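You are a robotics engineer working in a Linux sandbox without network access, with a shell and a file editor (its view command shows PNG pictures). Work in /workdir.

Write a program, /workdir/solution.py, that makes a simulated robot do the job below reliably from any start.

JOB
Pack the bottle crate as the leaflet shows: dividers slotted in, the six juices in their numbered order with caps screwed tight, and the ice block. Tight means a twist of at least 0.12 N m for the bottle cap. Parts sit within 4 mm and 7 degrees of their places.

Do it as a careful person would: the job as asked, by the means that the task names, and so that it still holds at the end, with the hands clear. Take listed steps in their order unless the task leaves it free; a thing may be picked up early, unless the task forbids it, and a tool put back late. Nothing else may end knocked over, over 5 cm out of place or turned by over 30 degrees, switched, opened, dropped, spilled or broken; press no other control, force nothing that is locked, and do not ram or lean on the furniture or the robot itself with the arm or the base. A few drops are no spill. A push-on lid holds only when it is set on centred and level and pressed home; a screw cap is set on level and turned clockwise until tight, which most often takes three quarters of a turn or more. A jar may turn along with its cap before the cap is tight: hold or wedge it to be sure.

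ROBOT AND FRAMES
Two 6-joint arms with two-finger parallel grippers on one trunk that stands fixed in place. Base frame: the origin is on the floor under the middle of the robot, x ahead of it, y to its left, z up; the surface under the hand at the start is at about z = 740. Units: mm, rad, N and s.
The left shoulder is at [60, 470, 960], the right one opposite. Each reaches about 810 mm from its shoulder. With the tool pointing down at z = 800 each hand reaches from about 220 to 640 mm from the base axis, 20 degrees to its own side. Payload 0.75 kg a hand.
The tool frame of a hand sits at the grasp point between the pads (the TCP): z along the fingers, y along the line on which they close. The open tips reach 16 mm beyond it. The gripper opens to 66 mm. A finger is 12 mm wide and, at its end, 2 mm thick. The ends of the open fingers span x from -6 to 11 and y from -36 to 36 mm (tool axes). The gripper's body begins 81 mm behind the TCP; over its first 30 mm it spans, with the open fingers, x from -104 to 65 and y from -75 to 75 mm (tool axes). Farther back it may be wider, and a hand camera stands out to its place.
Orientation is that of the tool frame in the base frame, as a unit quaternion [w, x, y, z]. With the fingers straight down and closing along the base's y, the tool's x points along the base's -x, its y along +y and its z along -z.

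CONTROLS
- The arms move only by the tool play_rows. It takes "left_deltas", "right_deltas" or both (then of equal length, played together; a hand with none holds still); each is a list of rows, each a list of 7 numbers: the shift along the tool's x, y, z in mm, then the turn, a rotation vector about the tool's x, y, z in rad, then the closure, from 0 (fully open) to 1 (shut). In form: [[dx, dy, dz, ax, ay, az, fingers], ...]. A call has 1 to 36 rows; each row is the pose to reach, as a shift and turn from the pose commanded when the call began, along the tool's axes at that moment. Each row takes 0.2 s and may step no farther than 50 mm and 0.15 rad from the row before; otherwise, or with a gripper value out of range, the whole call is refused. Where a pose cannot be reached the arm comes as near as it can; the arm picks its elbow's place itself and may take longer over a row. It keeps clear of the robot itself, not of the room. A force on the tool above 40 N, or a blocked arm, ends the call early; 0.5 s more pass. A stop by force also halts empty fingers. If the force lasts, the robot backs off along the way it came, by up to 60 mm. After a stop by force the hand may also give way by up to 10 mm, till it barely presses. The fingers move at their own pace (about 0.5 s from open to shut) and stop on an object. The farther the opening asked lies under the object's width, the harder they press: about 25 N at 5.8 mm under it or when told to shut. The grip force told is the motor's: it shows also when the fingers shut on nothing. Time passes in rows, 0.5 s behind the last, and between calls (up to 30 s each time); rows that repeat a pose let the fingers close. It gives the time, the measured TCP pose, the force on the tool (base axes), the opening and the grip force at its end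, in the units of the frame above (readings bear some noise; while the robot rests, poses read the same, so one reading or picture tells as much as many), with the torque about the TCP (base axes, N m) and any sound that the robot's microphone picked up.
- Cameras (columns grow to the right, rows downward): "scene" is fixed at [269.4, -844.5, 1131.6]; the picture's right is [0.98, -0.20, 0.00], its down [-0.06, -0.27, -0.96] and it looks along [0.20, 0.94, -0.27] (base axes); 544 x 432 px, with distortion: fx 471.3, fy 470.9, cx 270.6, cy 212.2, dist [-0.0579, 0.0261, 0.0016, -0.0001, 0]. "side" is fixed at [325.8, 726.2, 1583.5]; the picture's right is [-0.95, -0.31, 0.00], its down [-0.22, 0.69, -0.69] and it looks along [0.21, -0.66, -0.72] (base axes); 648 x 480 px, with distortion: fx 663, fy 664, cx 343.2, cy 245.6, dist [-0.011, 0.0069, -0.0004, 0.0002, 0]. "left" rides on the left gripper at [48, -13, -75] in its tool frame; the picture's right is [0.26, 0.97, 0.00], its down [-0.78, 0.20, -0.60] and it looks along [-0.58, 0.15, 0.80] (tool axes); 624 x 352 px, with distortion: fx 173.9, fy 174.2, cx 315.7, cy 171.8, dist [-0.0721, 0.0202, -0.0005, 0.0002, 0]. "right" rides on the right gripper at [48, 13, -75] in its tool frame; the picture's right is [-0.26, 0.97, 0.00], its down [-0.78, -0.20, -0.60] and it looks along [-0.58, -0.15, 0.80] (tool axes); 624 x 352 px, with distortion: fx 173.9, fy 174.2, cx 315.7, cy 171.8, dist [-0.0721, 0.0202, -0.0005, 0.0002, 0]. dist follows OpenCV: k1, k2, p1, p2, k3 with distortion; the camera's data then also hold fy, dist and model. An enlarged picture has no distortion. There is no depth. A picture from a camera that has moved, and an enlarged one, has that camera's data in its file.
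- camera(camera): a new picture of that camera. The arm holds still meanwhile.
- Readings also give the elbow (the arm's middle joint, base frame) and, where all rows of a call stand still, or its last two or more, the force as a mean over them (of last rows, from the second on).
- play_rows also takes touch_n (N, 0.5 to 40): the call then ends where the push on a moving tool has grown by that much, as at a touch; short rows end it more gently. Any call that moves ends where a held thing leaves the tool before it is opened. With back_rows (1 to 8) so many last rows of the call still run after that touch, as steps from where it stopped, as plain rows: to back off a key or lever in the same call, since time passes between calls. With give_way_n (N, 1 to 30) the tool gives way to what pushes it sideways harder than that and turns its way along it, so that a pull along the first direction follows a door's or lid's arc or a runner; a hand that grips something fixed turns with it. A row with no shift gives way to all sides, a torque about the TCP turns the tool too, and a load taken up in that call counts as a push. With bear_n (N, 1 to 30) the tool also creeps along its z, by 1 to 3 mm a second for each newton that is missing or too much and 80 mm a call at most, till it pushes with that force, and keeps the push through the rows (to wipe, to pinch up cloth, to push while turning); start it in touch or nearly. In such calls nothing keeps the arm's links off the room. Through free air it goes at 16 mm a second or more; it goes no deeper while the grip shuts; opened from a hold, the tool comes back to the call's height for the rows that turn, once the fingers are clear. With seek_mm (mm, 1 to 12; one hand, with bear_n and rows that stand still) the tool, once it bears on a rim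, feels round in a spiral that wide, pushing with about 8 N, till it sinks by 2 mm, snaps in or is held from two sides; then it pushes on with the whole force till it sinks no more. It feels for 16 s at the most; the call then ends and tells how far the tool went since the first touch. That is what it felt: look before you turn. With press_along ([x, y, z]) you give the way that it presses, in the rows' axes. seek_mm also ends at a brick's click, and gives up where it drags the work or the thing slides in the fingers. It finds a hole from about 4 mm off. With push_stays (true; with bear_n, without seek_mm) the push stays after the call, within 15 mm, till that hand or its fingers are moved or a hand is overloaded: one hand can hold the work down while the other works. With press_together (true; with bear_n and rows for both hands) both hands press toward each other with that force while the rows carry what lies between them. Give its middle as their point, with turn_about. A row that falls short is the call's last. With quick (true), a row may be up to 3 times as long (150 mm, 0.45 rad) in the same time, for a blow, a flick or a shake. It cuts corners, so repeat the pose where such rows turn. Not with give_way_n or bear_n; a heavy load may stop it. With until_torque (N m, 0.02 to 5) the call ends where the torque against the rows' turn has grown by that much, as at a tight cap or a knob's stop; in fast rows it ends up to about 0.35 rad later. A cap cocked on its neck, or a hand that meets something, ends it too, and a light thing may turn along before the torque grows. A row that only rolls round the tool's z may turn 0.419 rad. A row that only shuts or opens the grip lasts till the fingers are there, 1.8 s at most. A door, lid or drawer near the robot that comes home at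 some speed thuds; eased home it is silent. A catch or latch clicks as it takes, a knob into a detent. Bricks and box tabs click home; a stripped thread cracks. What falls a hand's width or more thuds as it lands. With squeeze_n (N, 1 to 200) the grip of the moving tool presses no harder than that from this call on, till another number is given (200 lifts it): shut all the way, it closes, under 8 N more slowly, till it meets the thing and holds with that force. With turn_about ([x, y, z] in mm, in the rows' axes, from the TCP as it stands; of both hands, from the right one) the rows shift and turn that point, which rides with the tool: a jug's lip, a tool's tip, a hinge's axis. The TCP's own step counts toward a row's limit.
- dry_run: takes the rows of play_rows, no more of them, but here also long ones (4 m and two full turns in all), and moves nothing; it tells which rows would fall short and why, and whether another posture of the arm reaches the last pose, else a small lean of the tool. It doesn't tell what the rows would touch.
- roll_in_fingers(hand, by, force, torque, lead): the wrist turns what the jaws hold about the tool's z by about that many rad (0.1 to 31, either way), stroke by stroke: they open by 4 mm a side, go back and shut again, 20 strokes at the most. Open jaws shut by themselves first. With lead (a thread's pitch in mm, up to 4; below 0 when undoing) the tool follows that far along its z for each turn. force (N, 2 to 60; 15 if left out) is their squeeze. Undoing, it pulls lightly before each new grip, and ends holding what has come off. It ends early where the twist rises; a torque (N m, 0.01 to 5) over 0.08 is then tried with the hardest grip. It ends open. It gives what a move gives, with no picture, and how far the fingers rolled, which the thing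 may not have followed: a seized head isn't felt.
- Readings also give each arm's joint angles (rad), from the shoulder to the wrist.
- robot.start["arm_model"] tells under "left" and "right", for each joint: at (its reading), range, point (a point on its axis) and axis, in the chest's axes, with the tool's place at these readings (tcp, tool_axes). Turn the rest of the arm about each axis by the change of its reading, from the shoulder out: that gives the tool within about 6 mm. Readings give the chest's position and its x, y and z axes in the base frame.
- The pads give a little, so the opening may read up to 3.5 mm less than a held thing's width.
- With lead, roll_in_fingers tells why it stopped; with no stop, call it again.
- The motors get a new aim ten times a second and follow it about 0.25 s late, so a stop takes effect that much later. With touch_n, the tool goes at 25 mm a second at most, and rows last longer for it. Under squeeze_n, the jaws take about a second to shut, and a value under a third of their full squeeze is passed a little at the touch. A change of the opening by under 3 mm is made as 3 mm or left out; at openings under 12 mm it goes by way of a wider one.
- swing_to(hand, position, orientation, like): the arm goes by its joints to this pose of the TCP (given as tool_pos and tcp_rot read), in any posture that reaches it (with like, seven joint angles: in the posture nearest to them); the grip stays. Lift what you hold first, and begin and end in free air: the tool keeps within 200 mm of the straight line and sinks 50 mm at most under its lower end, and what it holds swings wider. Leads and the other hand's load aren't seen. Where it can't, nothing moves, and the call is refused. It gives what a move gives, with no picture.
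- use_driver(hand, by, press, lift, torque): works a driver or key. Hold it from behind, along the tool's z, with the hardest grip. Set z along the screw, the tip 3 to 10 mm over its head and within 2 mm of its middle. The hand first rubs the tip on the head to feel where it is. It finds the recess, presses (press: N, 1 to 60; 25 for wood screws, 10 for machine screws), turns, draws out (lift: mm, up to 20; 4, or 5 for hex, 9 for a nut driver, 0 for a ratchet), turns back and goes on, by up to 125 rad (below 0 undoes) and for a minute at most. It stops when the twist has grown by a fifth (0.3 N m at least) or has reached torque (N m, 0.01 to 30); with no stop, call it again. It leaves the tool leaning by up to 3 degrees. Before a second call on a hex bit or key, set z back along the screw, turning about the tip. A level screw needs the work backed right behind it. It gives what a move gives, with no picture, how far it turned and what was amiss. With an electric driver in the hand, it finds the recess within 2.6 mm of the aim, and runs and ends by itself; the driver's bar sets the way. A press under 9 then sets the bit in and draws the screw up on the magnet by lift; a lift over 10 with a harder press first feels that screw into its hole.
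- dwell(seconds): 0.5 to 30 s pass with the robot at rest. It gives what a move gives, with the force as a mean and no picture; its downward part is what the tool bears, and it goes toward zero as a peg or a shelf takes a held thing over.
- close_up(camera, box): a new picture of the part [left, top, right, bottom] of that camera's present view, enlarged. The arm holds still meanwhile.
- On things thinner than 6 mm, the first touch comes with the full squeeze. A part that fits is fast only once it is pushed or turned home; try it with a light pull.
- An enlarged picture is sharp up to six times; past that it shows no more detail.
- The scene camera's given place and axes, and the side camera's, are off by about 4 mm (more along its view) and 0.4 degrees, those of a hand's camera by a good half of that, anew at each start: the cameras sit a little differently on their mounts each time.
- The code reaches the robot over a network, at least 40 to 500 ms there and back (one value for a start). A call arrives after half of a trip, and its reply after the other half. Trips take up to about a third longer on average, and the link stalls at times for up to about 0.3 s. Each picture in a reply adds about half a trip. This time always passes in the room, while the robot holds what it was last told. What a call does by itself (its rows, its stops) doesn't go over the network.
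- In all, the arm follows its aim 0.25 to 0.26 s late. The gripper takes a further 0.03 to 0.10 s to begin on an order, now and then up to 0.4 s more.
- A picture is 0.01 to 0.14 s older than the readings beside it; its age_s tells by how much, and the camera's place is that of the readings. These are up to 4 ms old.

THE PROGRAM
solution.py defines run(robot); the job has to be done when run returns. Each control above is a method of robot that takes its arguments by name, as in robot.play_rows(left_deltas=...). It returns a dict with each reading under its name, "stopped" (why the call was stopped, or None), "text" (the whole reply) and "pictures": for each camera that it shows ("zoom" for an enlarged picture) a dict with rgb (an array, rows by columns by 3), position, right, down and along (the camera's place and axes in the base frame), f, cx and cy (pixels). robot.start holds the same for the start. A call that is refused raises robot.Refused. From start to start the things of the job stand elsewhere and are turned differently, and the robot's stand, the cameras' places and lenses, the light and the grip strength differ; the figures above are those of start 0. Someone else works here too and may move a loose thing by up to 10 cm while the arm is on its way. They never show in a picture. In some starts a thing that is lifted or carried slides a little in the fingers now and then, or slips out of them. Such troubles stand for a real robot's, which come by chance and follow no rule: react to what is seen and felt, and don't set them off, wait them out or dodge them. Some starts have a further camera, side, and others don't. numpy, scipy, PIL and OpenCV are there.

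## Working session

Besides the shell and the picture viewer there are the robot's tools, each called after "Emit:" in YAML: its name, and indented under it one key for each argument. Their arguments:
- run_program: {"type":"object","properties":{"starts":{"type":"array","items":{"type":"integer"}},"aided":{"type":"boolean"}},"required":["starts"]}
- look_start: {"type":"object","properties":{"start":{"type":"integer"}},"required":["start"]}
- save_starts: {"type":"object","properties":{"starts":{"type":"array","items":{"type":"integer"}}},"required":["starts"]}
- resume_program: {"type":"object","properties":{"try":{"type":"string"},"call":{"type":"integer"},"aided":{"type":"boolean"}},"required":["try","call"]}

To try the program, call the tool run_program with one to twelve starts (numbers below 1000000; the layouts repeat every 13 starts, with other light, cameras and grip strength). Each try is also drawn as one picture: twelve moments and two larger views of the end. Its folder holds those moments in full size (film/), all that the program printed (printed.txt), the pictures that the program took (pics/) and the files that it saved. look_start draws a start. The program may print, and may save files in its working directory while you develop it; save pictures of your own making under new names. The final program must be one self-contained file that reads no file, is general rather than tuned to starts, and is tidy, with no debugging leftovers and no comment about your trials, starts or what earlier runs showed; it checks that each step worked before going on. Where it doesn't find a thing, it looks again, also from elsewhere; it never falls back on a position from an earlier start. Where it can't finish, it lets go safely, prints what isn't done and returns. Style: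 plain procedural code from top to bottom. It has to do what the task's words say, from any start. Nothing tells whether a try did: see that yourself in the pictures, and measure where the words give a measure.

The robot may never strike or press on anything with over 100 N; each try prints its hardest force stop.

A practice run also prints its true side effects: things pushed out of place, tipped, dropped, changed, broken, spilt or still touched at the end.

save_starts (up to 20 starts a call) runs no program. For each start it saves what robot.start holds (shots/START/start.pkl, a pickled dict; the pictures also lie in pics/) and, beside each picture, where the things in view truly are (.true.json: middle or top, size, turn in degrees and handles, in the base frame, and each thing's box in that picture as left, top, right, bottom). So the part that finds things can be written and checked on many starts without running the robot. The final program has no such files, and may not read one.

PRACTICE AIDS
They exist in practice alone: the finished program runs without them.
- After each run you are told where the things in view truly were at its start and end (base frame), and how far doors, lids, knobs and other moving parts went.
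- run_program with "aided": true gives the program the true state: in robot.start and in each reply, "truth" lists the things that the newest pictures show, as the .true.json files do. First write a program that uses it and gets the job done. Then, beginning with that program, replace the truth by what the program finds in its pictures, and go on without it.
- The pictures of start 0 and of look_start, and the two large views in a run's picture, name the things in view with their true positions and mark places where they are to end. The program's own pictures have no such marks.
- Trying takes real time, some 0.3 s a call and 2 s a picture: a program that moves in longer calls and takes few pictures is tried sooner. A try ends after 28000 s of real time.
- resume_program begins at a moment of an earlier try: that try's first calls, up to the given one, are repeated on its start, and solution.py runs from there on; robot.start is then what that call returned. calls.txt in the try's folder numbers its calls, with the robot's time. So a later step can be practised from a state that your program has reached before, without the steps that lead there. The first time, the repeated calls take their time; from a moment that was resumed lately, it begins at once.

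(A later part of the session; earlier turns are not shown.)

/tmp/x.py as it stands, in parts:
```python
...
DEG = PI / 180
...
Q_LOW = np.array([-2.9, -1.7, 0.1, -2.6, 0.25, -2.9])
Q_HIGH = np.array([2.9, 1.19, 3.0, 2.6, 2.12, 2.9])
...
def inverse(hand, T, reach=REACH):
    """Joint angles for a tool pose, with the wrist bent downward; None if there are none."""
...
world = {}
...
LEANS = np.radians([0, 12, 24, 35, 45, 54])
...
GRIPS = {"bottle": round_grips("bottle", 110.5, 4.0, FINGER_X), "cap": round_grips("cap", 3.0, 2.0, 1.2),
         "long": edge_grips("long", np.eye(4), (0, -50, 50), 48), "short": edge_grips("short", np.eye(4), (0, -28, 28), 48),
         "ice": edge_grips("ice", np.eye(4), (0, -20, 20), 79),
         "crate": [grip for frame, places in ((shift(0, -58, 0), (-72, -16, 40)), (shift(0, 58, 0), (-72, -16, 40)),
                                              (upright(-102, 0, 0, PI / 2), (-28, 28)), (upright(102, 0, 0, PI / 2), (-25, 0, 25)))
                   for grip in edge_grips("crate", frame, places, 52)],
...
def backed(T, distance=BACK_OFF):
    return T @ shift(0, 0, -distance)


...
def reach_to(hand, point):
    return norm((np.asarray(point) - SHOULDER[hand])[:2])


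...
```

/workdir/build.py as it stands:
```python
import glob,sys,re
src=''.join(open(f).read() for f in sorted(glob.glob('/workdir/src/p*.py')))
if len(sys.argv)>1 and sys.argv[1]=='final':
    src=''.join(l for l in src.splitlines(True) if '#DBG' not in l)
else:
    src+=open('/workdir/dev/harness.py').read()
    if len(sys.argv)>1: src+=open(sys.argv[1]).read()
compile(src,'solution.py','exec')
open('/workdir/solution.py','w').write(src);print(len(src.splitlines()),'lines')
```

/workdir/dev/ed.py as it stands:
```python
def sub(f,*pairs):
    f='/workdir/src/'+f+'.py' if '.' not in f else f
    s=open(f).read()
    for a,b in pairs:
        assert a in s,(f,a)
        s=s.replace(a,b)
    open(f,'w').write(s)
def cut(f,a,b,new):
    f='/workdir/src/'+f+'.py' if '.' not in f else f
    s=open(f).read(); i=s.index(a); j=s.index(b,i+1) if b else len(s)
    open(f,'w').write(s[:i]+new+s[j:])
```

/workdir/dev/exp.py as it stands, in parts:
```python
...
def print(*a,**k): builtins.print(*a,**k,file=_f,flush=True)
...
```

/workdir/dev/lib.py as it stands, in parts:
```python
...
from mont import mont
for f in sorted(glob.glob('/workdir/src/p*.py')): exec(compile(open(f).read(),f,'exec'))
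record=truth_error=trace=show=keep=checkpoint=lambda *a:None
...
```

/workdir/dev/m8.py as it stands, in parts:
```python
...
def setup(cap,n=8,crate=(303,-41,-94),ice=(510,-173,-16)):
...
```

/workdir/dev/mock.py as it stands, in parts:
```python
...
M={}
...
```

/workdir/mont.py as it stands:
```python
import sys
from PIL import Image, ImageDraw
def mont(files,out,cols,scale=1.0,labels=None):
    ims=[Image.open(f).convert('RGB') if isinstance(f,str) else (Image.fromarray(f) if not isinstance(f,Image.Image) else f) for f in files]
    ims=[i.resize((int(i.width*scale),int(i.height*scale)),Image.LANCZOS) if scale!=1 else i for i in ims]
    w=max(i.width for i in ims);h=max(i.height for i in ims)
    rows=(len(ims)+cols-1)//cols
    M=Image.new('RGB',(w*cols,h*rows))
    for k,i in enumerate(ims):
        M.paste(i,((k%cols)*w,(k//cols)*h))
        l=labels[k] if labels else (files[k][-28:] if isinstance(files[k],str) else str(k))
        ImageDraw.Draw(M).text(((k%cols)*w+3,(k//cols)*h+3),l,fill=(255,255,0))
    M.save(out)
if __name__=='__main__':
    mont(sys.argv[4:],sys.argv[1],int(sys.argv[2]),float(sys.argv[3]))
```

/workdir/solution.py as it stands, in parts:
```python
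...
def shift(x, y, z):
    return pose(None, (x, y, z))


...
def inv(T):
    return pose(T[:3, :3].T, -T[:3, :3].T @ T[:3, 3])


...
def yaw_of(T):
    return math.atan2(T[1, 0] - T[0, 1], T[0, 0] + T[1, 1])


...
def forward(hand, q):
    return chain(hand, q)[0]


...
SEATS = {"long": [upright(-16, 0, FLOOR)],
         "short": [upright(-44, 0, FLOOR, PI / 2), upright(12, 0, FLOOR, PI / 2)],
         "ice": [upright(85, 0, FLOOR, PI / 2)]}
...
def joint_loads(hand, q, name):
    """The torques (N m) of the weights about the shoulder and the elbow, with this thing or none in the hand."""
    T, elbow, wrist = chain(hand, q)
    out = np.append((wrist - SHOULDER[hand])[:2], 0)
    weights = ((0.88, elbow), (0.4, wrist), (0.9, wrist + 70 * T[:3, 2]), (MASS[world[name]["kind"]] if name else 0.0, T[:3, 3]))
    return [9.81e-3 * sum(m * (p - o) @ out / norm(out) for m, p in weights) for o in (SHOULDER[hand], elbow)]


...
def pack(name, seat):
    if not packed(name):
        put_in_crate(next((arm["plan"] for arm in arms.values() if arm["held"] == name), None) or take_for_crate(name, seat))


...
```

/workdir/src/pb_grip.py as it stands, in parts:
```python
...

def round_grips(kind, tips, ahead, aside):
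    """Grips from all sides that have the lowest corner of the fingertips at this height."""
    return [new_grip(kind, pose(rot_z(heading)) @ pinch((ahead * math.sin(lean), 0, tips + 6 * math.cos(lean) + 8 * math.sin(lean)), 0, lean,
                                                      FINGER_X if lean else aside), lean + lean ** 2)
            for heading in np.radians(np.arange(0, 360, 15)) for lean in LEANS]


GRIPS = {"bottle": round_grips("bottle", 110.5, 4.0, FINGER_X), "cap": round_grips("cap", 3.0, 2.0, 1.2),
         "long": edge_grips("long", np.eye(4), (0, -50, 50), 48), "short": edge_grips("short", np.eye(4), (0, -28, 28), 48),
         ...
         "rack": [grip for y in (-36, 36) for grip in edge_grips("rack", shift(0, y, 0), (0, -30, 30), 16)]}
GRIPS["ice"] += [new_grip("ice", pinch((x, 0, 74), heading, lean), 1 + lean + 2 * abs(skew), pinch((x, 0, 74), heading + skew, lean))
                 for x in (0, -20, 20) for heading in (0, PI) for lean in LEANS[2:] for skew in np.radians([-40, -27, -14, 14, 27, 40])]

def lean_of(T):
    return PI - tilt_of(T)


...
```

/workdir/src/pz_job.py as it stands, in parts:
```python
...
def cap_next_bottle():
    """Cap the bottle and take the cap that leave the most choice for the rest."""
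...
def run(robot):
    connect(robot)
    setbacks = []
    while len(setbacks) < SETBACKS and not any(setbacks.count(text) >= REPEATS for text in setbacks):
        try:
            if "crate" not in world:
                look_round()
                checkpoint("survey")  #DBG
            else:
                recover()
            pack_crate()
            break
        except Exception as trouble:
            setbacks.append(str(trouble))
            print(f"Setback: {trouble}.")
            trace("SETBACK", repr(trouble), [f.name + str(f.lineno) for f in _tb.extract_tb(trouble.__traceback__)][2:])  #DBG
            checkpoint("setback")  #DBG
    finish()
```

View /workdir/m.png

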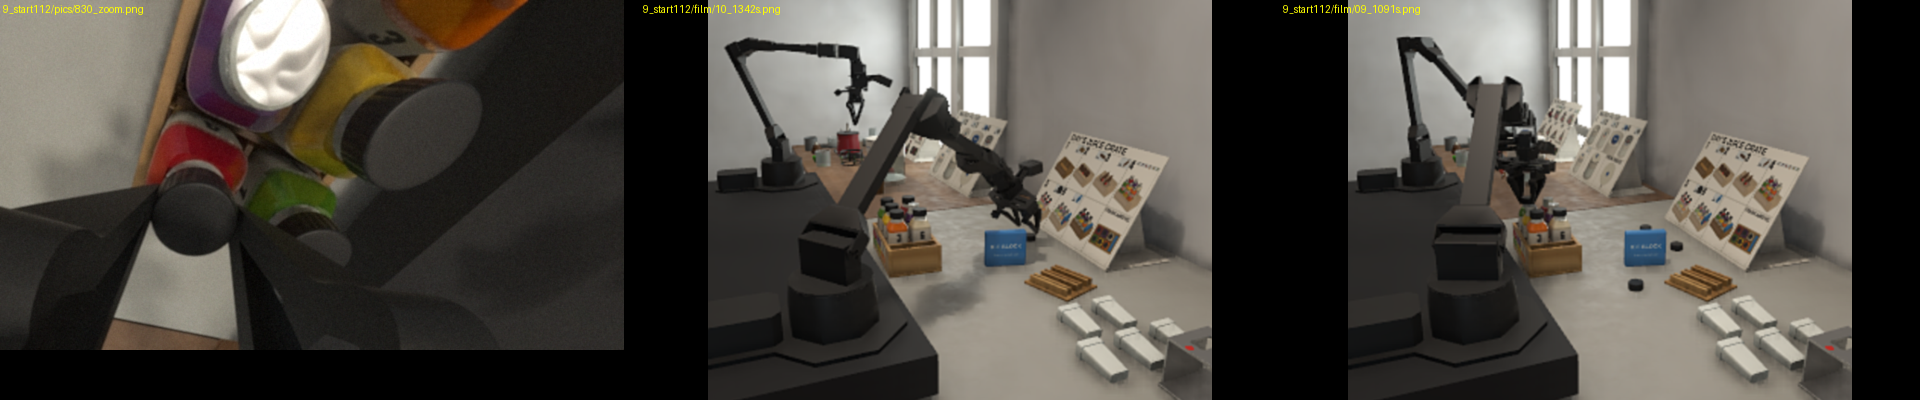

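```bash
cd /workdir && cp -r src src_bak_059 && cat > /tmp/e.py <<'E'
exec(open('dev/ed.py').read())
import glob
f=[p for p in glob.glob('src/p*.py') if 'GRIPS = {' in open(p).read()][0]; print(f)
name=f.split('/')[-1][:-3]
sub(name,
('def round_grips(kind, tips, ahead, aside):','def round_grips(kind, tips, ahead, aside, leans=LEANS, cost=0.0):'),
('FINGER_X if lean else aside), lean + lean ** 2)\n            for heading in np.radians(np.arange(0, 360, 15)) for lean in LEANS]',
 'FINGER_X if lean else aside), cost + lean + lean ** 2)\n            for heading in np.radians(np.arange(0, 360, 15)) for lean in leans]'),
('GRIPS["ice"] += [new_grip','FINGERTIP_GRIPS = [grip for ahead in (0.0, -2.0, -4.0) for grip in round_grips("cap", 3.5, ahead, 0, np.radians([45, 48, 51]), 0.5 - ahead)]\nGRIPS["ice"] += [new_grip'),
('def lean_of(T):','''def allow_full_stretch():
    """Let the plans go to the ends of the joints' ranges and take caps with the very tips of the fingers."""
    Q_HIGH[1], Q_LOW[4] = 1.205, 0.12
    GRIPS["cap"] += FINGERTIP_GRIPS
    FINGERTIP_GRIPS.clear()


def lean_of(T):'''))
sub('pz_job',('''            print(f"Setback: {trouble}.")
''','''            print(f"Setback: {trouble}.")
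            if isinstance(trouble, NoRoom):
                allow_full_stretch()
'''))
E
python3 /tmp/e.py; tail -22 src/pz_job.py; cat > dev/m9.py <<'E'
exec(open('/workdir/dev/m8.py').read().rsplit("if __name__=='__main__':",1)[0])
allow_full_stretch()
_pick=pick
def pick(plan):
    T=world[plan['name']]['T']@plan['grip']['T']
    if lean_of(T)>.3: print('   pick lean %.0f cost %.1f'%(lean_of(T)/DEG,plan['grip']['cost']),inverse(plan['hand'],T,np.inf),inverse(plan['hand'],backed(T),np.inf),'goal',plan['goal'][:2,3])
    _pick(plan)
for cap in ((655,-47),(657,-45),(659,-44),(661,-43),(663,-42),(651,-49),(700,-115)):
    setup(cap); t=time.process_time()
    try: cap_next_bottle(); r='ok'
    except Trouble as e: r='FAIL %s'%e
    print(cap,'%.0f'%reach_to('right',(*cap,0)),r,M['picks'],M['log'],'%.1f'%(time.process_time()-t))
E
python3 dev/m9.py
```

```text
src/pb_grip.py


def run(robot):
    connect(robot)
    setbacks = []
    while len(setbacks) < SETBACKS and not any(setbacks.count(text) >= REPEATS for text in setbacks):
        try:
            if "crate" not in world:
                look_round()
                checkpoint("survey")  #DBG
            else:
                recover()
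            pack_crate()
            break
        except Exception as trouble:
            setbacks.append(str(trouble))
            print(f"Setback: {trouble}.")
            if isinstance(trouble, NoRoom):
                allow_full_stretch()
            trace("SETBACK", repr(trouble), [f.name + str(f.lineno) for f in _tb.extract_tb(trouble.__traceback__)][2:])  #DBG
            checkpoint("setback")  #DBG
    finish()
   pick lean 48 cost 2.0 [ 0.64  1.2   0.78 -0.27  0.34  0.33] [ 0.65  0.91  1.21 -0.48  0.21  0.56] goal [ 430. -240.]
(655, -47) 730 ok ['c2R48', 'c2R0'] [] 4.3
   pick lean 51 cost 2.2 [ 0.65  1.19  0.81 -0.37  0.26  0.43] [ 0.66  0.91  1.25 -0.85  0.14  0.93] goal [ 430. -240.]
(657, -45) 733 ok ['c2R51', 'c2R0'] [] 4.1
   pick lean 51 cost 4.2 [ 0.64  1.2   0.81 -0.36  0.27  0.43] [ 0.66  0.91  1.25 -0.83  0.14  0.91] goal [ 430. -240.]
(659, -44) 735 ok ['c2R51', 'c2R0'] [] 3.6
   pick lean 51 cost 6.2 [ 0.64  1.2   0.8  -0.36  0.27  0.42] [ 0.66  0.92  1.24 -0.82  0.14  0.9 ] goal [ 430. -240.]
(661, -43) 737 ok ['c2R51', 'c2R0'] [] 3.2
(663, -42) 739 FAIL there is no spot for the cap 2 [] [] 2.1
   pick lean 45 cost 1.9 [ 0.64  1.2   0.75 -0.21  0.42  0.27] [ 0.65  0.91  1.17 -0.32  0.29  0.4 ] goal [ 430. -240.]
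(651, -49) 726 ok ['c2R45', 'c2R0'] [] 2.7
   pick lean 48 cost 2.0 [ 0.5   1.2   0.76  0.05  0.34 -0.06] [ 0.5   0.91  1.21  0.1   0.18 -0.11] goal [ 490. -200.]
(700, -115) 732 ok ['iceR0', 'c2R48', 'c2R0'] [] 3.4
```

```bash
cd /workdir && cat > /tmp/e.py <<'E'
exec(open('dev/ed.py').read())
sub('pb_grip',
('FINGERTIP_GRIPS = [grip for ahead in (0.0, -2.0, -4.0) for grip in round_grips("cap", 3.5, ahead, 0, np.radians([45, 48, 51]), 0.5 - ahead)]\n',''),
('''

def allow_full_stretch():''','''FAR_CAP_GRIPS = GRIPS["cap"] + [grip for short in (0.0, 2.0, 4.0)
                                for grip in round_grips("cap", 3.5, -short, 0, np.radians([45, 48, 51]), 0.5 + short)]


def allow_full_stretch():'''),
('''    GRIPS["cap"] += FINGERTIP_GRIPS
    FINGERTIP_GRIPS.clear()
''','''    GRIPS["cap"] = FAR_CAP_GRIPS
'''))
E
python3 /tmp/e.py; python3 dev/m9.py | grep -v pick; python3 build.py final; diff final_058.py solution.py; python3 dev/mock.py 8 21 | cut -c1-200; cp solution.py final_060.py
```

```text
(655, -47) 730 ok ['c2R48', 'c2R0'] [] 3.0
(657, -45) 733 ok ['c2R51', 'c2R0'] [] 2.7
(659, -44) 735 ok ['c2R51', 'c2R0'] [] 2.7
(661, -43) 737 ok ['c2R51', 'c2R0'] [] 2.6
(663, -42) 739 FAIL there is no spot for the cap 2 [] [] 2.1
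(651, -49) 726 ok ['c2R45', 'c2R0'] [] 2.8
(700, -115) 732 ok ['iceR0', 'c2R48', 'c2R0'] [] 4.0
2535 lines
1537c1537
< def round_grips(kind, tips, ahead, aside):
---
> def round_grips(kind, tips, ahead, aside, leans=LEANS, cost=0.0):
1540,1541c1540,1541
<                                                       FINGER_X if lean else aside), lean + lean ** 2)
<             for heading in np.radians(np.arange(0, 360, 15)) for lean in LEANS]
---
>                                                       FINGER_X if lean else aside), cost + lean + lean ** 2)
>             for heading in np.radians(np.arange(0, 360, 15)) for lean in leans]
1552a1553,1560
> FAR_CAP_GRIPS = GRIPS["cap"] + [grip for short in (0.0, 2.0, 4.0)
>                                 for grip in round_grips("cap", 3.5, -short, 0, np.radians([45, 48, 51]), 0.5 + short)]
> 
> 
> def allow_full_stretch():
>     """Let the plans go to the ends of the joints' ranges and take caps with the very tips of the fingers."""
>     Q_HIGH[1], Q_LOW[4] = 1.205, 0.12
>     GRIPS["cap"] = FAR_CAP_GRIPS
2524a2533,2534
>             if isinstance(trouble, NoRoom):
>                 allow_full_stretch()
8 ok cpu 51 sim 868 crate (320,-20,-95) rack 0/0 21 b3L0 c6R0 crateL12 longR0 sbR0 saR0 b1L0 b2L0 b3L12 b4L12 b5L12 b6L24 c1R0 c3R0 c2R0 c6R0 c4L45 c4L0 c5R35 c5L0 iceR0 {}
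21 FAIL there is no spot for the cap 6 cpu 46 sim 754 crate (320,-40,-81) rack 27/7 20 b3L0 crateR0 c1R0 saR0 longR0 sbR0 saR0 b1L0 b2L12 b3L24 b4L12 b5L12 b6L24 c1R0 c2R0 c3R0 c4L35 c4L0 c5R24 c5R0 {
long 4 [[0.88, 0.89, 0.91], [0.63, 0.64, 0.68]]
short 8 [[0.66, 0.68, 0.76], [0.57, 0.57, 0.66]]
bottle 36 [[0.4, 0.68, 0.81], [0.38, 0.5, 0.57]]
cap 33 [[0.43, 0.45, 0.76], [0.09, 0.12, 0.88]]
ice 3 [[0.81, 0.83, 0.9], [0.6, 0.6, 0.62]]
```

Emit:
run_program:
  starts: [112,116,117,118]

```text
start 112: the program ran to its end; ended at 1483 s after 885 calls; force stops 0; side effects: none; picture: runs/060_start112/film.png
truly, at the start (base frame, mm): bottle crate middle [517.0, -5.0, 773.0], turned -95.0 degrees; long divider middle [602.0, -311.0, 775.0], turned -73.0 degrees; short divider middle [533.0, -333.0, 775.0], turned -73.0 degrees; short divider middle [568.0, -322.0, 775.0], turned -73.0 degrees; ice block middle [510.0, -173.0, 784.0], turned -16.0 degrees; juice bottle middle [478.0, 196.0, 804.0], turned -129.0 degrees; juice bottle middle [341.0, 181.0, 804.0], turned 55.0 degrees; juice bottle middle [347.0, 81.0, 804.0], turned -97.0 degrees; juice bottle middle [607.0, 187.0, 804.0], turned 88.0 degrees; juice bottle middle [391.0, 261.0, 804.0], turned 24.0 degrees; juice bottle middle [682.0, 242.0, 804.0], turned 141.0 degrees; bottle cap middle [278.0, -189.0, 748.0], turned 95.0 degrees; bottle cap middle [432.0, -279.0, 748.0], turned -59.0 degrees; bottle cap middle [439.0, -357.0, 748.0], turned 84.0 degrees; bottle cap middle [626.0, 39.0, 748.0], turned 76.0 degrees; bottle cap middle [636.0, -114.0, 748.0], turned 70.0 degrees
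truly, at the end (base frame, mm): bottle crate middle [302.0, -41.0, 773.0], turned -94.0 degrees; long divider middle [303.0, -25.0, 775.0], turned -94.0 degrees; short divider middle [301.0, -54.0, 775.0], turned -4.0 degrees; short divider middle [306.0, 3.0, 775.0], turned -4.0 degrees; ice block middle [294.0, -125.0, 790.0], turned -5.0 degrees; juice bottle middle [281.0, 33.0, 810.0], turned 176.0 degrees; juice bottle middle [277.0, -22.0, 810.0], turned 89.0 degrees; juice bottle middle [273.0, -78.0, 810.0], turned -92.0 degrees; juice bottle middle [336.0, 28.0, 810.0], turned 86.0 degrees; juice bottle middle [331.0, -28.0, 810.0], turned -5.0 degrees; juice bottle middle [328.0, -83.0, 810.0], turned 87.0 degrees; bottle cap middle [273.0, -78.0, 869.0], turned -59.0 degrees; bottle cap middle [277.0, -22.0, 869.0], turned 49.0 degrees; bottle cap middle [281.0, 33.0, 869.0], turned -158.0 degrees; bottle cap middle [336.0, 28.0, 869.0], turned 84.0 degrees; bottle cap middle [331.0, -28.0, 869.0], turned -164.0 degrees
The crate is packed.

start 116: the program ran to its end; ended at 1975 s after 1069 calls; force stops 0; side effects: none; picture: runs/060_start116/film.png
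truly, at the start (base frame, mm): bottle crate middle [447.0, 55.0, 773.0], turned 17.0 degrees; long divider middle [612.0, -299.0, 775.0], turned -77.0 degrees; short divider middle [542.0, -315.0, 775.0], turned -77.0 degrees; short divider middle [577.0, -307.0, 775.0], turned -77.0 degrees; ice block middle [663.0, -64.0, 784.0], turned 8.0 degrees; juice bottle middle [532.0, 300.0, 804.0], turned -59.0 degrees; juice bottle middle [622.0, 112.0, 804.0], turned 95.0 degrees; juice bottle middle [328.0, 243.0, 804.0], turned 35.0 degrees; juice bottle middle [672.0, 204.0, 804.0], turned -15.0 degrees; juice bottle middle [589.0, 215.0, 804.0], turned -167.0 degrees; juice bottle middle [462.0, 204.0, 804.0], turned 135.0 degrees; bottle cap middle [599.0, -152.0, 748.0], turned 112.0 degrees; bottle cap middle [659.0, -133.0, 748.0], turned -46.0 degrees; bottle cap middle [473.0, -73.0, 748.0], turned -100.0 degrees; bottle cap middle [487.0, -185.0, 748.0], turned 123.0 degrees; bottle cap middle [364.0, -304.0, 748.0], turned -128.0 degrees
truly, at the end (base frame, mm): bottle crate middle [338.0, -36.0, 773.0], turned 62.0 degrees; long divider middle [331.0, -50.0, 775.0], turned -118.0 degrees; short divider middle [343.0, -26.0, 775.0], turned -28.0 degrees; short divider middle [318.0, -75.0, 775.0], turned -28.0 degrees; ice block middle [283.0, 101.0, 751.0], turned 59.0 degrees; juice bottle middle [328.0, -112.0, 810.0], turned -27.0 degrees; juice bottle middle [355.0, -64.0, 810.0], turned 64.0 degrees; juice bottle middle [383.0, -14.0, 810.0], turned 63.0 degrees; juice bottle middle [279.0, -84.0, 810.0], turned -28.0 degrees; juice bottle middle [307.0, -36.0, 810.0], turned 153.0 degrees; juice bottle middle [332.0, 12.0, 810.0], turned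 153.0 degrees; bottle cap middle [307.0, -36.0, 869.0], turned -158.0 degrees; bottle cap middle [332.0, 12.0, 869.0], turned 86.0 degrees; bottle cap middle [279.0, -84.0, 869.0], turned -25.0 degrees; bottle cap middle [383.0, -14.0, 869.0], turned -159.0 degrees; bottle cap middle [355.0, -64.0, 869.0], turned -58.0 degrees
Setback: the fingers met something at the ice.
Setback: the right arm was held up on its way.
Setback: not found: ice.
Setback: not found: ice.
Setback: not found: ice.
Setback: not found: ice.
Not done: the ice is not in the crate.

start 117: the program ran to its end; ended at 1358 s after 925 calls; force stops 0; side effects: none; picture: runs/060_start117/film.png
truly, at the start (base frame, mm): bottle crate middle [534.0, 115.0, 773.0], turned -81.0 degrees; long divider middle [673.0, -109.0, 775.0], turned -97.0 degrees; short divider middle [601.0, -101.0, 775.0], turned -97.0 degrees; short divider middle [637.0, -105.0, 775.0], turned -97.0 degrees; ice block middle [375.0, 202.0, 784.0], turned 69.0 degrees; juice bottle middle [460.0, 303.0, 804.0], turned -113.0 degrees; juice bottle middle [659.0, 149.0, 804.0], turned -120.0 degrees; juice bottle middle [662.0, 376.0, 804.0], turned 91.0 degrees; juice bottle middle [623.0, 304.0, 804.0], turned -6.0 degrees; juice bottle middle [303.0, 248.0, 804.0], turned -87.0 degrees; juice bottle middle [552.0, 287.0, 804.0], turned -13.0 degrees; bottle cap middle [452.0, -168.0, 748.0], turned -1.0 degrees; bottle cap middle [372.0, -19.0, 748.0], turned 37.0 degrees; bottle cap middle [361.0, 62.0, 748.0], turned 12.0 degrees; bottle cap middle [678.0, -262.0, 748.0], turned -79.0 degrees; bottle cap middle [536.0, -218.0, 748.0], turned 158.0 degrees
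truly, at the end (base frame, mm): bottle crate middle [341.0, -40.0, 773.0], turned -66.0 degrees; long divider middle [334.0, -25.0, 775.0], turned -66.0 degrees; short divider middle [346.0, -52.0, 775.0], turned -156.0 degrees; short divider middle [323.0, 1.0, 775.0], turned -156.0 degrees; ice block middle [374.0, -120.0, 790.0], turned 24.0 degrees; juice bottle middle [286.0, 15.0, 810.0], turned -155.0 degrees; juice bottle middle [309.0, -37.0, 810.0], turned -156.0 degrees; juice bottle middle [332.0, -87.0, 810.0], turned 25.0 degrees; juice bottle middle [336.0, 36.0, 810.0], turned -66.0 degrees; juice bottle middle [358.0, -15.0, 810.0], turned -65.0 degrees; juice bottle middle [383.0, -64.0, 810.0], turned -65.0 degrees; bottle cap middle [286.0, 15.0, 869.0], turned 52.0 degrees; bottle cap middle [336.0, 36.0, 869.0], turned 109.0 degrees; bottle cap middle [332.0, -87.0, 869.0], turned 70.0 degrees; bottle cap middle [358.0, -15.0, 869.0], turned 10.0 degrees; bottle cap middle [309.0, -37.0, 869.0], turned -107.0 degrees
The crate is packed.

start 118: the program ran to its end; ended at 1338 s after 892 calls; force stops 0; side effects: none; picture: runs/060_start118/film.png
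truly, at the start (base frame, mm): bottle crate middle [387.0, -65.0, 773.0], turned 174.0 degrees; long divider middle [654.0, -290.0, 775.0], turned -99.0 degrees; short divider middle [583.0, -279.0, 775.0], turned -99.0 degrees; short divider middle [618.0, -284.0, 775.0], turned -99.0 degrees; ice block middle [581.0, -64.0, 784.0], turned -1.0 degrees; juice bottle middle [609.0, 224.0, 804.0], turned 17.0 degrees; juice bottle middle [645.0, -149.0, 804.0], turned 95.0 degrees; juice bottle middle [418.0, 128.0, 804.0], turned -145.0 degrees; juice bottle middle [639.0, 42.0, 804.0], turned 119.0 degrees; juice bottle middle [592.0, 143.0, 804.0], turned 53.0 degrees; juice bottle middle [331.0, 217.0, 804.0], turned -93.0 degrees; bottle cap middle [522.0, -212.0, 748.0], turned -10.0 degrees; bottle cap middle [458.0, -228.0, 748.0], turned -30.0 degrees; bottle cap middle [516.0, -295.0, 748.0], turned -20.0 degrees; bottle cap middle [539.0, 21.0, 748.0], turned -82.0 degrees; bottle cap middle [277.0, -227.0, 748.0], turned 27.0 degrees
truly, at the end (base frame, mm): bottle crate middle [348.0, -62.0, 773.0], turned 173.0 degrees; long divider middle [364.0, -64.0, 775.0], turned 173.0 degrees; short divider middle [337.0, -61.0, 775.0], turned -97.0 degrees; short divider middle [392.0, -68.0, 775.0], turned -97.0 degrees; ice block middle [264.0, -54.0, 790.0], turned 83.0 degrees; juice bottle middle [425.0, -43.0, 810.0], turned -6.0 degrees; juice bottle middle [369.0, -35.0, 810.0], turned 84.0 degrees; juice bottle middle [313.0, -31.0, 810.0], turned 173.0 degrees; juice bottle middle [416.0, -97.0, 810.0], turned 174.0 degrees; juice bottle middle [363.0, -93.0, 810.0], turned -8.0 degrees; juice bottle middle [307.0, -83.0, 810.0], turned -98.0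 degrees; bottle cap middle [307.0, -83.0, 869.0], turned 85.0 degrees; bottle cap middle [416.0, -97.0, 869.0], turned 57.0 degrees; bottle cap middle [363.0, -93.0, 869.0], turned 61.0 degrees; bottle cap middle [313.0, -31.0, 869.0], turned 12.0 degrees; bottle cap middle [425.0, -43.0, 869.0], turned 80.0 degrees
Setback: the fingers met something at the long.
The crate is packed.
```

```bash
cd /workdir; ls runs/060_start116/film; awk '{printf "%s %s %s | ", $1,$2,substr($4,1,5)}' runs/060_start116/calls.txt | tr '|' '\n' | awk '$2>1380' | tr '\n' '|' | cut -c1-5000; ls runs/060_start116/pics/*.png | xargs -n1 basename | sort -n | tail -110 | tr '\n' ' '
```

```text
00_0s.png
01_51s.png
02_108s.png
03_199s.png
04_318s.png
05_490s.png
06_670s.png
07_873s.png
08_1075s.png
09_1322s.png
10_1628s.png
11_1975s.png
 770 1380.7 play_ | 771 1382.5 play_ | 772 1384.2 play_ | 773 1391.9 play_ | 774 1393.3 play_ | 775 1394.3 close | 776 1395.3 close | 777 1398.1 play_ | 778 1399.2 play_ | 779 1400.3 play_ | 780 1401.3 close | 781 1402.4 close | 782 1405.4 play_ | 783 1406.5 play_ | 784 1407.5 play_ | 785 1409.2 play_ | 786 1410.7 play_ | 787 1412.2 play_ | 788 1413.5 play_ | 789 1414.8 play_ | 790 1423.2 play_ | 791 1423.6 close | 792 1424.6 close | 793 1427.3 play_ | 794 1428.4 play_ | 795 1430.3 play_ | 796 1432.2 play_ | 797 1434.1 play_ | 798 1435.9 play_ | 799 1438.0 play_ | 800 1439.1 play_ | 801 1440.3 play_ | 802 1442.6 play_ | 803 1444.8 play_ | 804 1446.1 play_ | 805 1448.0 play_ | 806 1449.8 play_ | 807 1451.3 play_ | 808 1452.8 play_ | 809 1454.3 play_ | 810 1455.5 play_ | 811 1456.8 play_ | 812 1458.1 play_ | 813 1459.4 play_ | 814 1460.6 play_ | 815 1461.9 play_ | 816 1463.2 play_ | 817 1464.5 play_ | 818 1465.8 play_ | 819 1467.4 play_ | 820 1469.3 play_ | 821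 1470.4 close | 822 1471.3 close | 823 1478.9 play_ | 824 1479.3 close | 825 1481.1 play_ | 826 1482.8 play_ | 827 1483.8 play_ | 828 1484.9 play_ | 829 1486.0 play_ | 830 1487.3 play_ | 831 1488.4 play_ | 832 1490.5 play_ | 833 1492.5 play_ | 834 1494.7 play_ | 835 1501.7 play_ | 836 1502.1 close | 837 1504.6 play_ | 838 1504.9 close | 839 1507.3 play_ | 840 1507.6 close | 841 1509.9 play_ | 842 1510.3 close | 843 1513.6 play_ | 844 1513.9 close | 845 1516.4 play_ | 846 1516.7 close | 847 1519.1 play_ | 848 1519.5 close | 849 1521.7 play_ | 850 1522.1 close | 851 1539.3 play_ | 852 1539.6 close | 853 1541.6 play_ | 854 1543.3 play_ | 855 1544.4 play_ | 856 1545.4 play_ | 857 1546.7 play_ | 858 1549.7 play_ | 859 1551.4 play_ | 860 1556.7 play_ | 861 1557.9 swing | 862 1559.0 play_ | 863 1560.3 play_ | 864 1562.1 play_ | 865 1564.1 play_ | 866 1565.2 swing | 867 1570.2 play_ | 868 1573.3 play_ | 869 1573.7 close | 870 1576.2 play_ | 871 1576.5 close | 872 1578.8 play_ | 873 1579.2 close | 874 1581.7 play_ | 875 1582.0 close | 876 1586.4 play_ | 877 1586.8 close | 878 1589.3 play_ | 879 1589.7 close | 880 1592.0 play_ | 881 1592.4 close | 882 1594.7 play_ | 883 1595.0 close | 884 1612.8 play_ | 885 1613.2 close | 886 1615.7 play_ | 887 1616.1 close | 888 1618.6 play_ | 889 1618.9 close | 890 1621.4 play_ | 891 1621.8 close | 892 1624.9 play_ | 893 1625.3 close | 894 1628.0 play_ | 895 1628.4 close | 896 1630.7 play_ | 897 1631.0 close | 898 1633.5 play_ | 899 1633.9 close | 900 1641.7 play_ | 901 1642.1 close | 902 1645.0 play_ | 903 1645.3 close | 904 1647.6 play_ | 905 1648.0 close | 906 1650.5 play_ | 907 1650.9 close | 908 1654.4 play_ | 909 1654.8 close | 910 1657.3 play_ | 911 1657.6 close | 912 1660.1 play_ | 913 1660.5 close | 914 1662.8 play_ | 915 1663.2 close |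 916 1669.2 play_ | 917 1670.2 play_ | 918 1673.3 play_ | 919 1673.7 close | 920 1676.2 play_ | 921 1676.6 close | 922 1678.8 play_ | 923 1679.2 close | 924 1681.5 play_ | 925 1681.8 close | 926 1685.1 play_ | 927 1685.4 close | 928 1687.9 play_ | 929 1688.3 close | 930 1690.7 play_ | 931 1691.1 close | 932 1693.4 play_ | 933 1693.8 close | 934 1711.1 play_ | 935 1711.5 close | 936 1713.9 play_ | 937 1714.3 close | 938 1716.9 play_ | 939 1717.3 close | 940 1719.5 play_ | 941 1719.9 close | 942 1723.2 play_ | 943 1723.6 close | 944 1726.3 play_ | 945 1726.6 close | 946 1728.9 play_ | 947 1729.2 close | 948 1731.7 play_ | 949 1732.1 close | 950 1740.9 play_ | 951 1741.3 close | 952 1744.0 play_ | 953 1744.3 close | 954 1746.6 play_ | 955 1747.0 close | 956 1749.5 play_ | 957 1749.8 close | 958 1753.4 play_ | 959 1753.7 close | 960 1756.3 play_ | 961 1756.6 close | 962 1759.1 play_ | 963 1759.5 close | 964 1761.9 play_ | 965 1762.3 close | 966 1768.6 play_ | 967 1769.7 play_ | 968 1773.2 play_ | 969 1773.6 close | 970 1776.1 play_ | 971 1776.5 close | 972 1778.8 play_ | 973 1779.2 close | 974 1781.5 play_ | 975 1781.9 close | 976 1785.1 play_ | 977 1785.4 close | 978 1787.9 play_ | 979 1788.3 close | 980 1790.6 play_ | 981 1791.0 close | 982 1793.3 play_ | 983 1793.6 close | 984 1811.0 play_ | 985 1811.4 close | 986 1813.9 play_ | 987 1814.2 close | 988 1816.8 play_ | 989 1817.2 close | 990 1819.7 play_ | 991 1820.1 close | 992 1823.4 play_ | 993 1823.7 close | 994 1826.4 play_ | 995 1826.8 close | 996 1829.1 play_ | 997 1829.5 close | 998 1831.8 play_ | 999 1832.2 close | 1000 1841.0 play_ | 1001 1841.4 close | 1002 1844.0 play_ | 1003 1844.4 close | 1004 1846.7 play_ | 1005 1847.0 close | 1006 1849.5 play_ | 1007 1849.9 close | 1008 1853.4 play_ | 1009 1853.8 close | 1010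 1856.3 play_ | 1011 1856.7 close | 1012 1859.2 play_ | 1013 1859.6 close | 1014 1861.8 play_ | 1015 1862.2 close | 1016 1868.4 play_ | 1017 1869.5 play_ | 1018 1873.0 play_ | 1019 1873.4 close | 1020 1875.9 play_ | 1021 1876.3 close | 1022 1878.7 play_ | 1023 1879.0 close | 1024 1881.3 play_ | 1025 1881.7 close | 1026 1884.8 play_ | 1027 1885.2 close | 1028 1887.8 play_ | 1029 1888.1 close | 1030 1890.5 play_ | 1031 1890
851_zoom.png 852_zoom.png 882_zoom.png 883_zoom.png 885_zoom.png 897_zoom.png 899_zoom.png 901_zoom.png 903_zoom.png 905_zoom.png 907_zoom.png 909_zoom.png 911_zoom.png 913_zoom.png 931_zoom.png 933_zoom.png 935_zoom.png 937_zoom.png 939_zoom.png 941_zoom.png 943_zoom.png 945_zoom.png 947_zoom.png 949_zoom.png 951_zoom.png 953_zoom.png 955_zoom.png 958_zoom.png 960_zoom.png 962_zoom.png 964_zoom.png 966_zoom.png 968_zoom.png 970_zoom.png 972_zoom.png 974_zoom.png 976_zoom.png 978_zoom.png 982_zoom.png 984_zoom.png 986_zoom.png 988_zoom.png 990_zoom.png 992_zoom.png 994_zoom.png 996_zoom.png 998_zoom.png 1001_zoom.png 1003_zoom.png 1005_zoom.png 1007_zoom.png 1009_zoom.png 1011_zoom.png 1013_zoom.png 1015_zoom.png 1017_zoom.png 1019_zoom.png 1021_zoom.png 1023_zoom.png 1025_zoom.png 1027_zoom.png 1029_zoom.png 1033_zoom.png 1035_zoom.png 1037_zoom.png 1039_zoom.png 1041_zoom.png 1043_zoom.png 1045_zoom.png 1047_zoom.png 1050_zoom.png 1052_zoom.png 1054_zoom.png 1056_zoom.png 1058_zoom.png 1060_zoom.png 1062_zoom.png 1064_zoom.png 1066_zoom.png 1068_zoom.png 1070_zoom.png 1072_zoom.png 1074_zoom.png 1076_zoom.png 1078_zoom.png 1080_zoom.png 1084_zoom.png 1086_zoom.png 1088_zoom.png 1090_zoom.png 1092_zoom.png 1094_zoom.png 1096_zoom.png 1098_zoom.png 1101_zoom.png 1103_zoom.png 1105_zoom.png 1107_zoom.png 1109_zoom.png 1111_zoom.png 1113_zoom.png 1115_zoom.png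 1117_zoom.png 1119_zoom.png 1121_zoom.png 1123_zoom.png 1125_zoom.png 1127_zoom.png 1129_zoom.png 1131_zoom.png 
```

View /workdir/runs/060_start116/film.png

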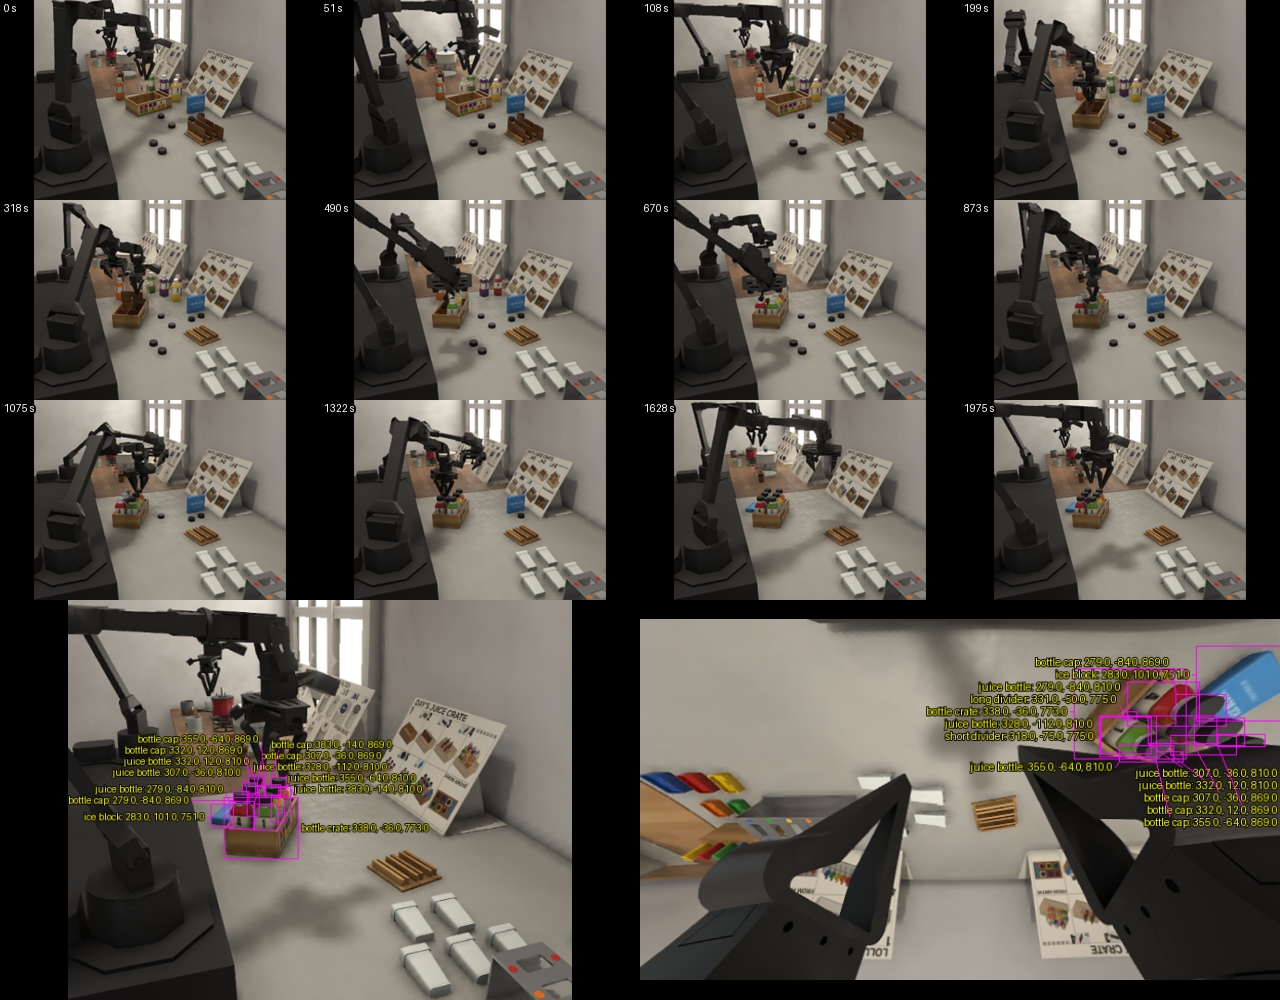

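```bash
cd /workdir && P=runs/060_start116/pics; python3 mont.py m.png 3 1 $P/885_zoom.png $P/913_zoom.png $P/931_zoom.png $P/905_zoom.png $P/907_zoom.png $P/909_zoom.png; cat $P/885_zoom.json; echo; cat $P/913_zoom.json; echo; sed -n 2120,2180p solution.py; cat > dev/m10.py <<'E'
exec(open('/workdir/dev/m8.py').read().rsplit("if __name__=='__main__':",1)[0])
setup((655,-47),12,(338,-36,62),(663,-64,8))
world['cap 2'].update(base='bottle 5',seat=shift(0,0,115),T=world['bottle 5']['T']@shift(0,0,115),tight=True)
_pick=pick
def pick(plan):
    g=plan['grip'];T=world[plan['name']]['T']@g['approach']
    print('pick',plan['hand'],'lean %.0f cost %.1f skew %.0f'%(lean_of(T)/DEG,g['cost'],yaw_of(g['approach']@inv(g['T']))/DEG),'in ice',g['T'][:3,3],'q',inverse(plan['hand'],T,np.inf),'goal',plan['goal'][:3,3],yaw_of(plan['goal'])/DEG,'draw',plan['draw'],'seat' in plan, joint_loads(plan['hand'],inverse(plan['hand'],T,np.inf),'ice'))
    _pick(plan)
_follow=follow
def follow(hand,path,free=True):
    print('  ',sys._getframe(1).f_code.co_name,sys._getframe(2).f_code.co_name,hand,len(path),forward(hand,path[-1])[:3,3],path[-1]); return _follow(hand,path,free)
pack('ice',SEATS['ice'][0])
E
python3 dev/m10.py
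```

```text
{"position": [514.0, -78.1, 890.8], "right": [0.0964, 0.9797, 0.1756], "down": [0.1706, -0.1901, 0.9668], "along": [0.9806, -0.0633, -0.1855], "f": 309.5, "cx": 332.0, "cy": 325.0, "age_s": 0.03}
{"position": [512.0, -78.0, 890.9], "right": [0.0857, 0.98, 0.18], "down": [0.1643, -0.1921, 0.9675], "along": [0.9827, -0.0534, -0.1774], "f": 314.2, "cx": 336.3, "cy": 330.2, "age_s": 0.033}
    views = look_into_crate(hand, thing, apply(thing["T"], points[points[:, 2] > 50]))
    guesses = [world["crate"]["T"] @ raised(seat, z) for z in (0, 6, 12)]
    thing = best_fit(views, thing, guesses, in_the_way(name), ((6, 5, 4, 3, 2.5),))
    refine_together(views, [thing])
    D = inv(world["crate"]["T"] @ seat) @ thing["T"]
    return D if thing["score"] > 0.8 * GOOD[thing["kind"]] else None


def plan_into_crate(name, seat):
    kind = world[name]["kind"]
    plan = plan_move(name, seats_for(name, world["crate"]["T"] @ seat), RISE[kind],
                     max_lean=1.0 if name in DIVIDERS else 0.65, max_drop=36 if kind == "ice" else 0)
    return plan and dict(plan, seat=inv(world["crate"]["T"]) @ plan["goal"])


def note_packed(name, seat):
    world[name].update(base="crate", seat=seat)
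    put_down(name, world["crate"]["T"] @ seat)


def press_home(hand, name, seat, error):
    """Push a divider or the ice block down with the shut fingers, near its higher end."""
    kind = world[name]["kind"]
    top = world["crate"]["T"] @ seat @ shift(-math.copysign(0.25 * HALF_LENGTH[kind], error[0, 2]), 0, HEIGHT[kind])
    things, rise = others_than(name), error[2, 3] + 15
    for lean, heading in itertools.product(LEANS[:3], np.radians([90, 270, 0, 180])):
        goal = top @ tool_at((0, 0, 0), heading, lean) @ shift(-FINGER_X, 0, -TIP)
        if strain(hand, (goal, raised(goal, rise + 45))) is not None and gap_to_things(coming_to(hand, goal, 0), things) > 1.5:
            set_fingers(hand, 0)
            travel(hand, raised(goal, rise + 45))
            slide(hand, raised(goal, rise), 15)
            settle(hand, raised(goal, rise))
            slide(hand, raised(goal, -6), 4, False)
            slide(hand, raised(goal, rise + 45), 15)
            set_fingers(hand, OPENING)
            return


def put_in_crate(plan):
    name, hand, seat = plan["name"], plan["hand"], plan["seat"]
    kind = world[name]["kind"]
    if name in DIVIDERS:
        send_to_rest(OTHER[hand])
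    make_room(hand, [inverse(hand, hold_at(hand, "crate", raised(seat, plan["drop"])), np.inf)])
    travel(hand, hold_at(hand, "crate", raised(seat, RISE[kind])))
    if RISE[kind] > RIM + 8:
        line_up(hand, "crate", raised(seat, RISE[kind]), 4.0)
        lower(hand, "crate", raised(seat, RIM + 8), 15)
    enter(hand, plan)
    note_packed(let_go(hand, 6 if plan["drop"] else 10), seat)
    set_fingers(hand, OPENING)
    for _ in range(2):
        error = seat_error(hand, name, seat)
        if error is None or kind == "bottle" or error[2, 3] + HALF_LENGTH[kind] * abs(error[0, 2]) < 3.5:
            break
        press_home(hand, name, seat, error)


# ---------------------------------------------------------------- screwing caps on

CAP_ON, CAP_TIGHT, CAP_HOLD = 119.0, 115.5, 19.0
pick right lean 45 cost 1.5 skew 0 in ice [-24.95   0.    86.62] q [ 0.72  1.08  0.76 -0.64  0.71  0.94] goal [310. 180. 740.] 53.0 draw [-24.62 -17.14   0.  ] False [np.float64(11.486565438097612), np.float64(4.7327045979969595)]
   travel approach right 16 [592.78 -73.87 872.58] [ 0.76  0.84  1.09 -0.72  0.67  1.08]
   slide approach right 3 [610.98 -71.31 854.2 ] [ 0.74  0.93  0.98 -0.7   0.68  1.03]
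   slide approach right 4 [638.29 -67.47 826.62] [ 0.72  1.08  0.76 -0.64  0.71  0.94]
   slide carry right 6 [613.67 -84.61 840.62] [ 0.72  0.92  1.04 -0.73  0.62  1.07]
   slide carry right 4 [613.67 -84.61 870.62] [ 0.72  0.87  1.02 -0.68  0.67  1.  ]
   travel set_down right 21 [294.98 160.07 851.62] [ 1.29  0.85  1.14 -0.58  0.47  0.8 ]
   slide carry right 2 [294.98 160.07 834.62] [ 1.29  0.88  1.15 -0.62  0.44  0.84]
   slide carry right 3 [294.98 160.07 823.62] [ 1.29  0.9   1.15 -0.65  0.43  0.87]
   slide carry right 2 [294.98 160.07 818.62] [ 1.29  0.9   1.15 -0.66  0.42  0.88]
   slide carry right 2 [294.98 160.07 813.62] [ 1.29  0.91  1.15 -0.68  0.41  0.9 ]
   slide carry right 1 [294.98 160.07 813.62] [ 1.29  0.91  1.15 -0.68  0.41  0.9 ]
   slide let_go right 4 [275.84 134.66 845.44] [ 1.31  0.76  1.34 -0.75  0.4   0.99]
pick left lean 0 cost 0.0 skew 0 in ice [-3.  0. 89.] q [ 0.87  0.34  1.94  0.    0.86 -1.35] goal [377.91  39.05 746.  ] 151.99999999999997 draw [0. 0. 0.] True [np.float64(6.871857541270218), np.float64(3.290579329819736)]
   travel send_to_rest right 22 [ 290. -400. 1040.] [ 0.3  -0.39  2.03  0.    1.5   0.05]
   travel approach left 20 [308.19 177.6  894.  ] [ 0.87  0.21  1.87  0.    1.06 -1.35]
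   slide approach left 3 [308.19 177.6  868.  ] [ 0.87  0.26  1.9   0.    0.98 -1.35]
   slide approach left 4 [308.19 177.6  829.  ] [ 0.87  0.34  1.94  0.    0.86 -1.35]
   slide carry left 4 [308.19 177.6  859.  ] [ 0.87  0.28  1.91  0.    0.95 -1.35]
   travel put_in_crate left 19 [380.55  37.64 977.  ] [0.93 0.7  0.78 0.   1.66 0.44]
   travel watch right 16 [ 212.4    44.01 1004.36] [ 1.56  0.72  0.88 -0.84  1.69  1.72]
   slide carry left 5 [380.55  37.64 903.  ] [0.93 0.71 1.01 0.   1.42 0.44]
   slide carry left 5 [380.55  37.64 882.  ] [0.93 0.73 1.05 0.   1.36 0.44]
   slide carry left 2 [380.55  37.64 870.67] [0.93 0.74 1.07 0.   1.33 0.44]
   slide carry left 2 [380.55  37.64 859.33] [0.93 0.75 1.08 0.   1.3  0.44]
   slide carry left 2 [380.55  37.64 848.  ] [0.93 0.77 1.1  0.   1.28 0.44]
   slide let_go left 4 [380.55  37.64 893.  ] [0.93 0.72 1.03 0.   1.39 0.44]
```

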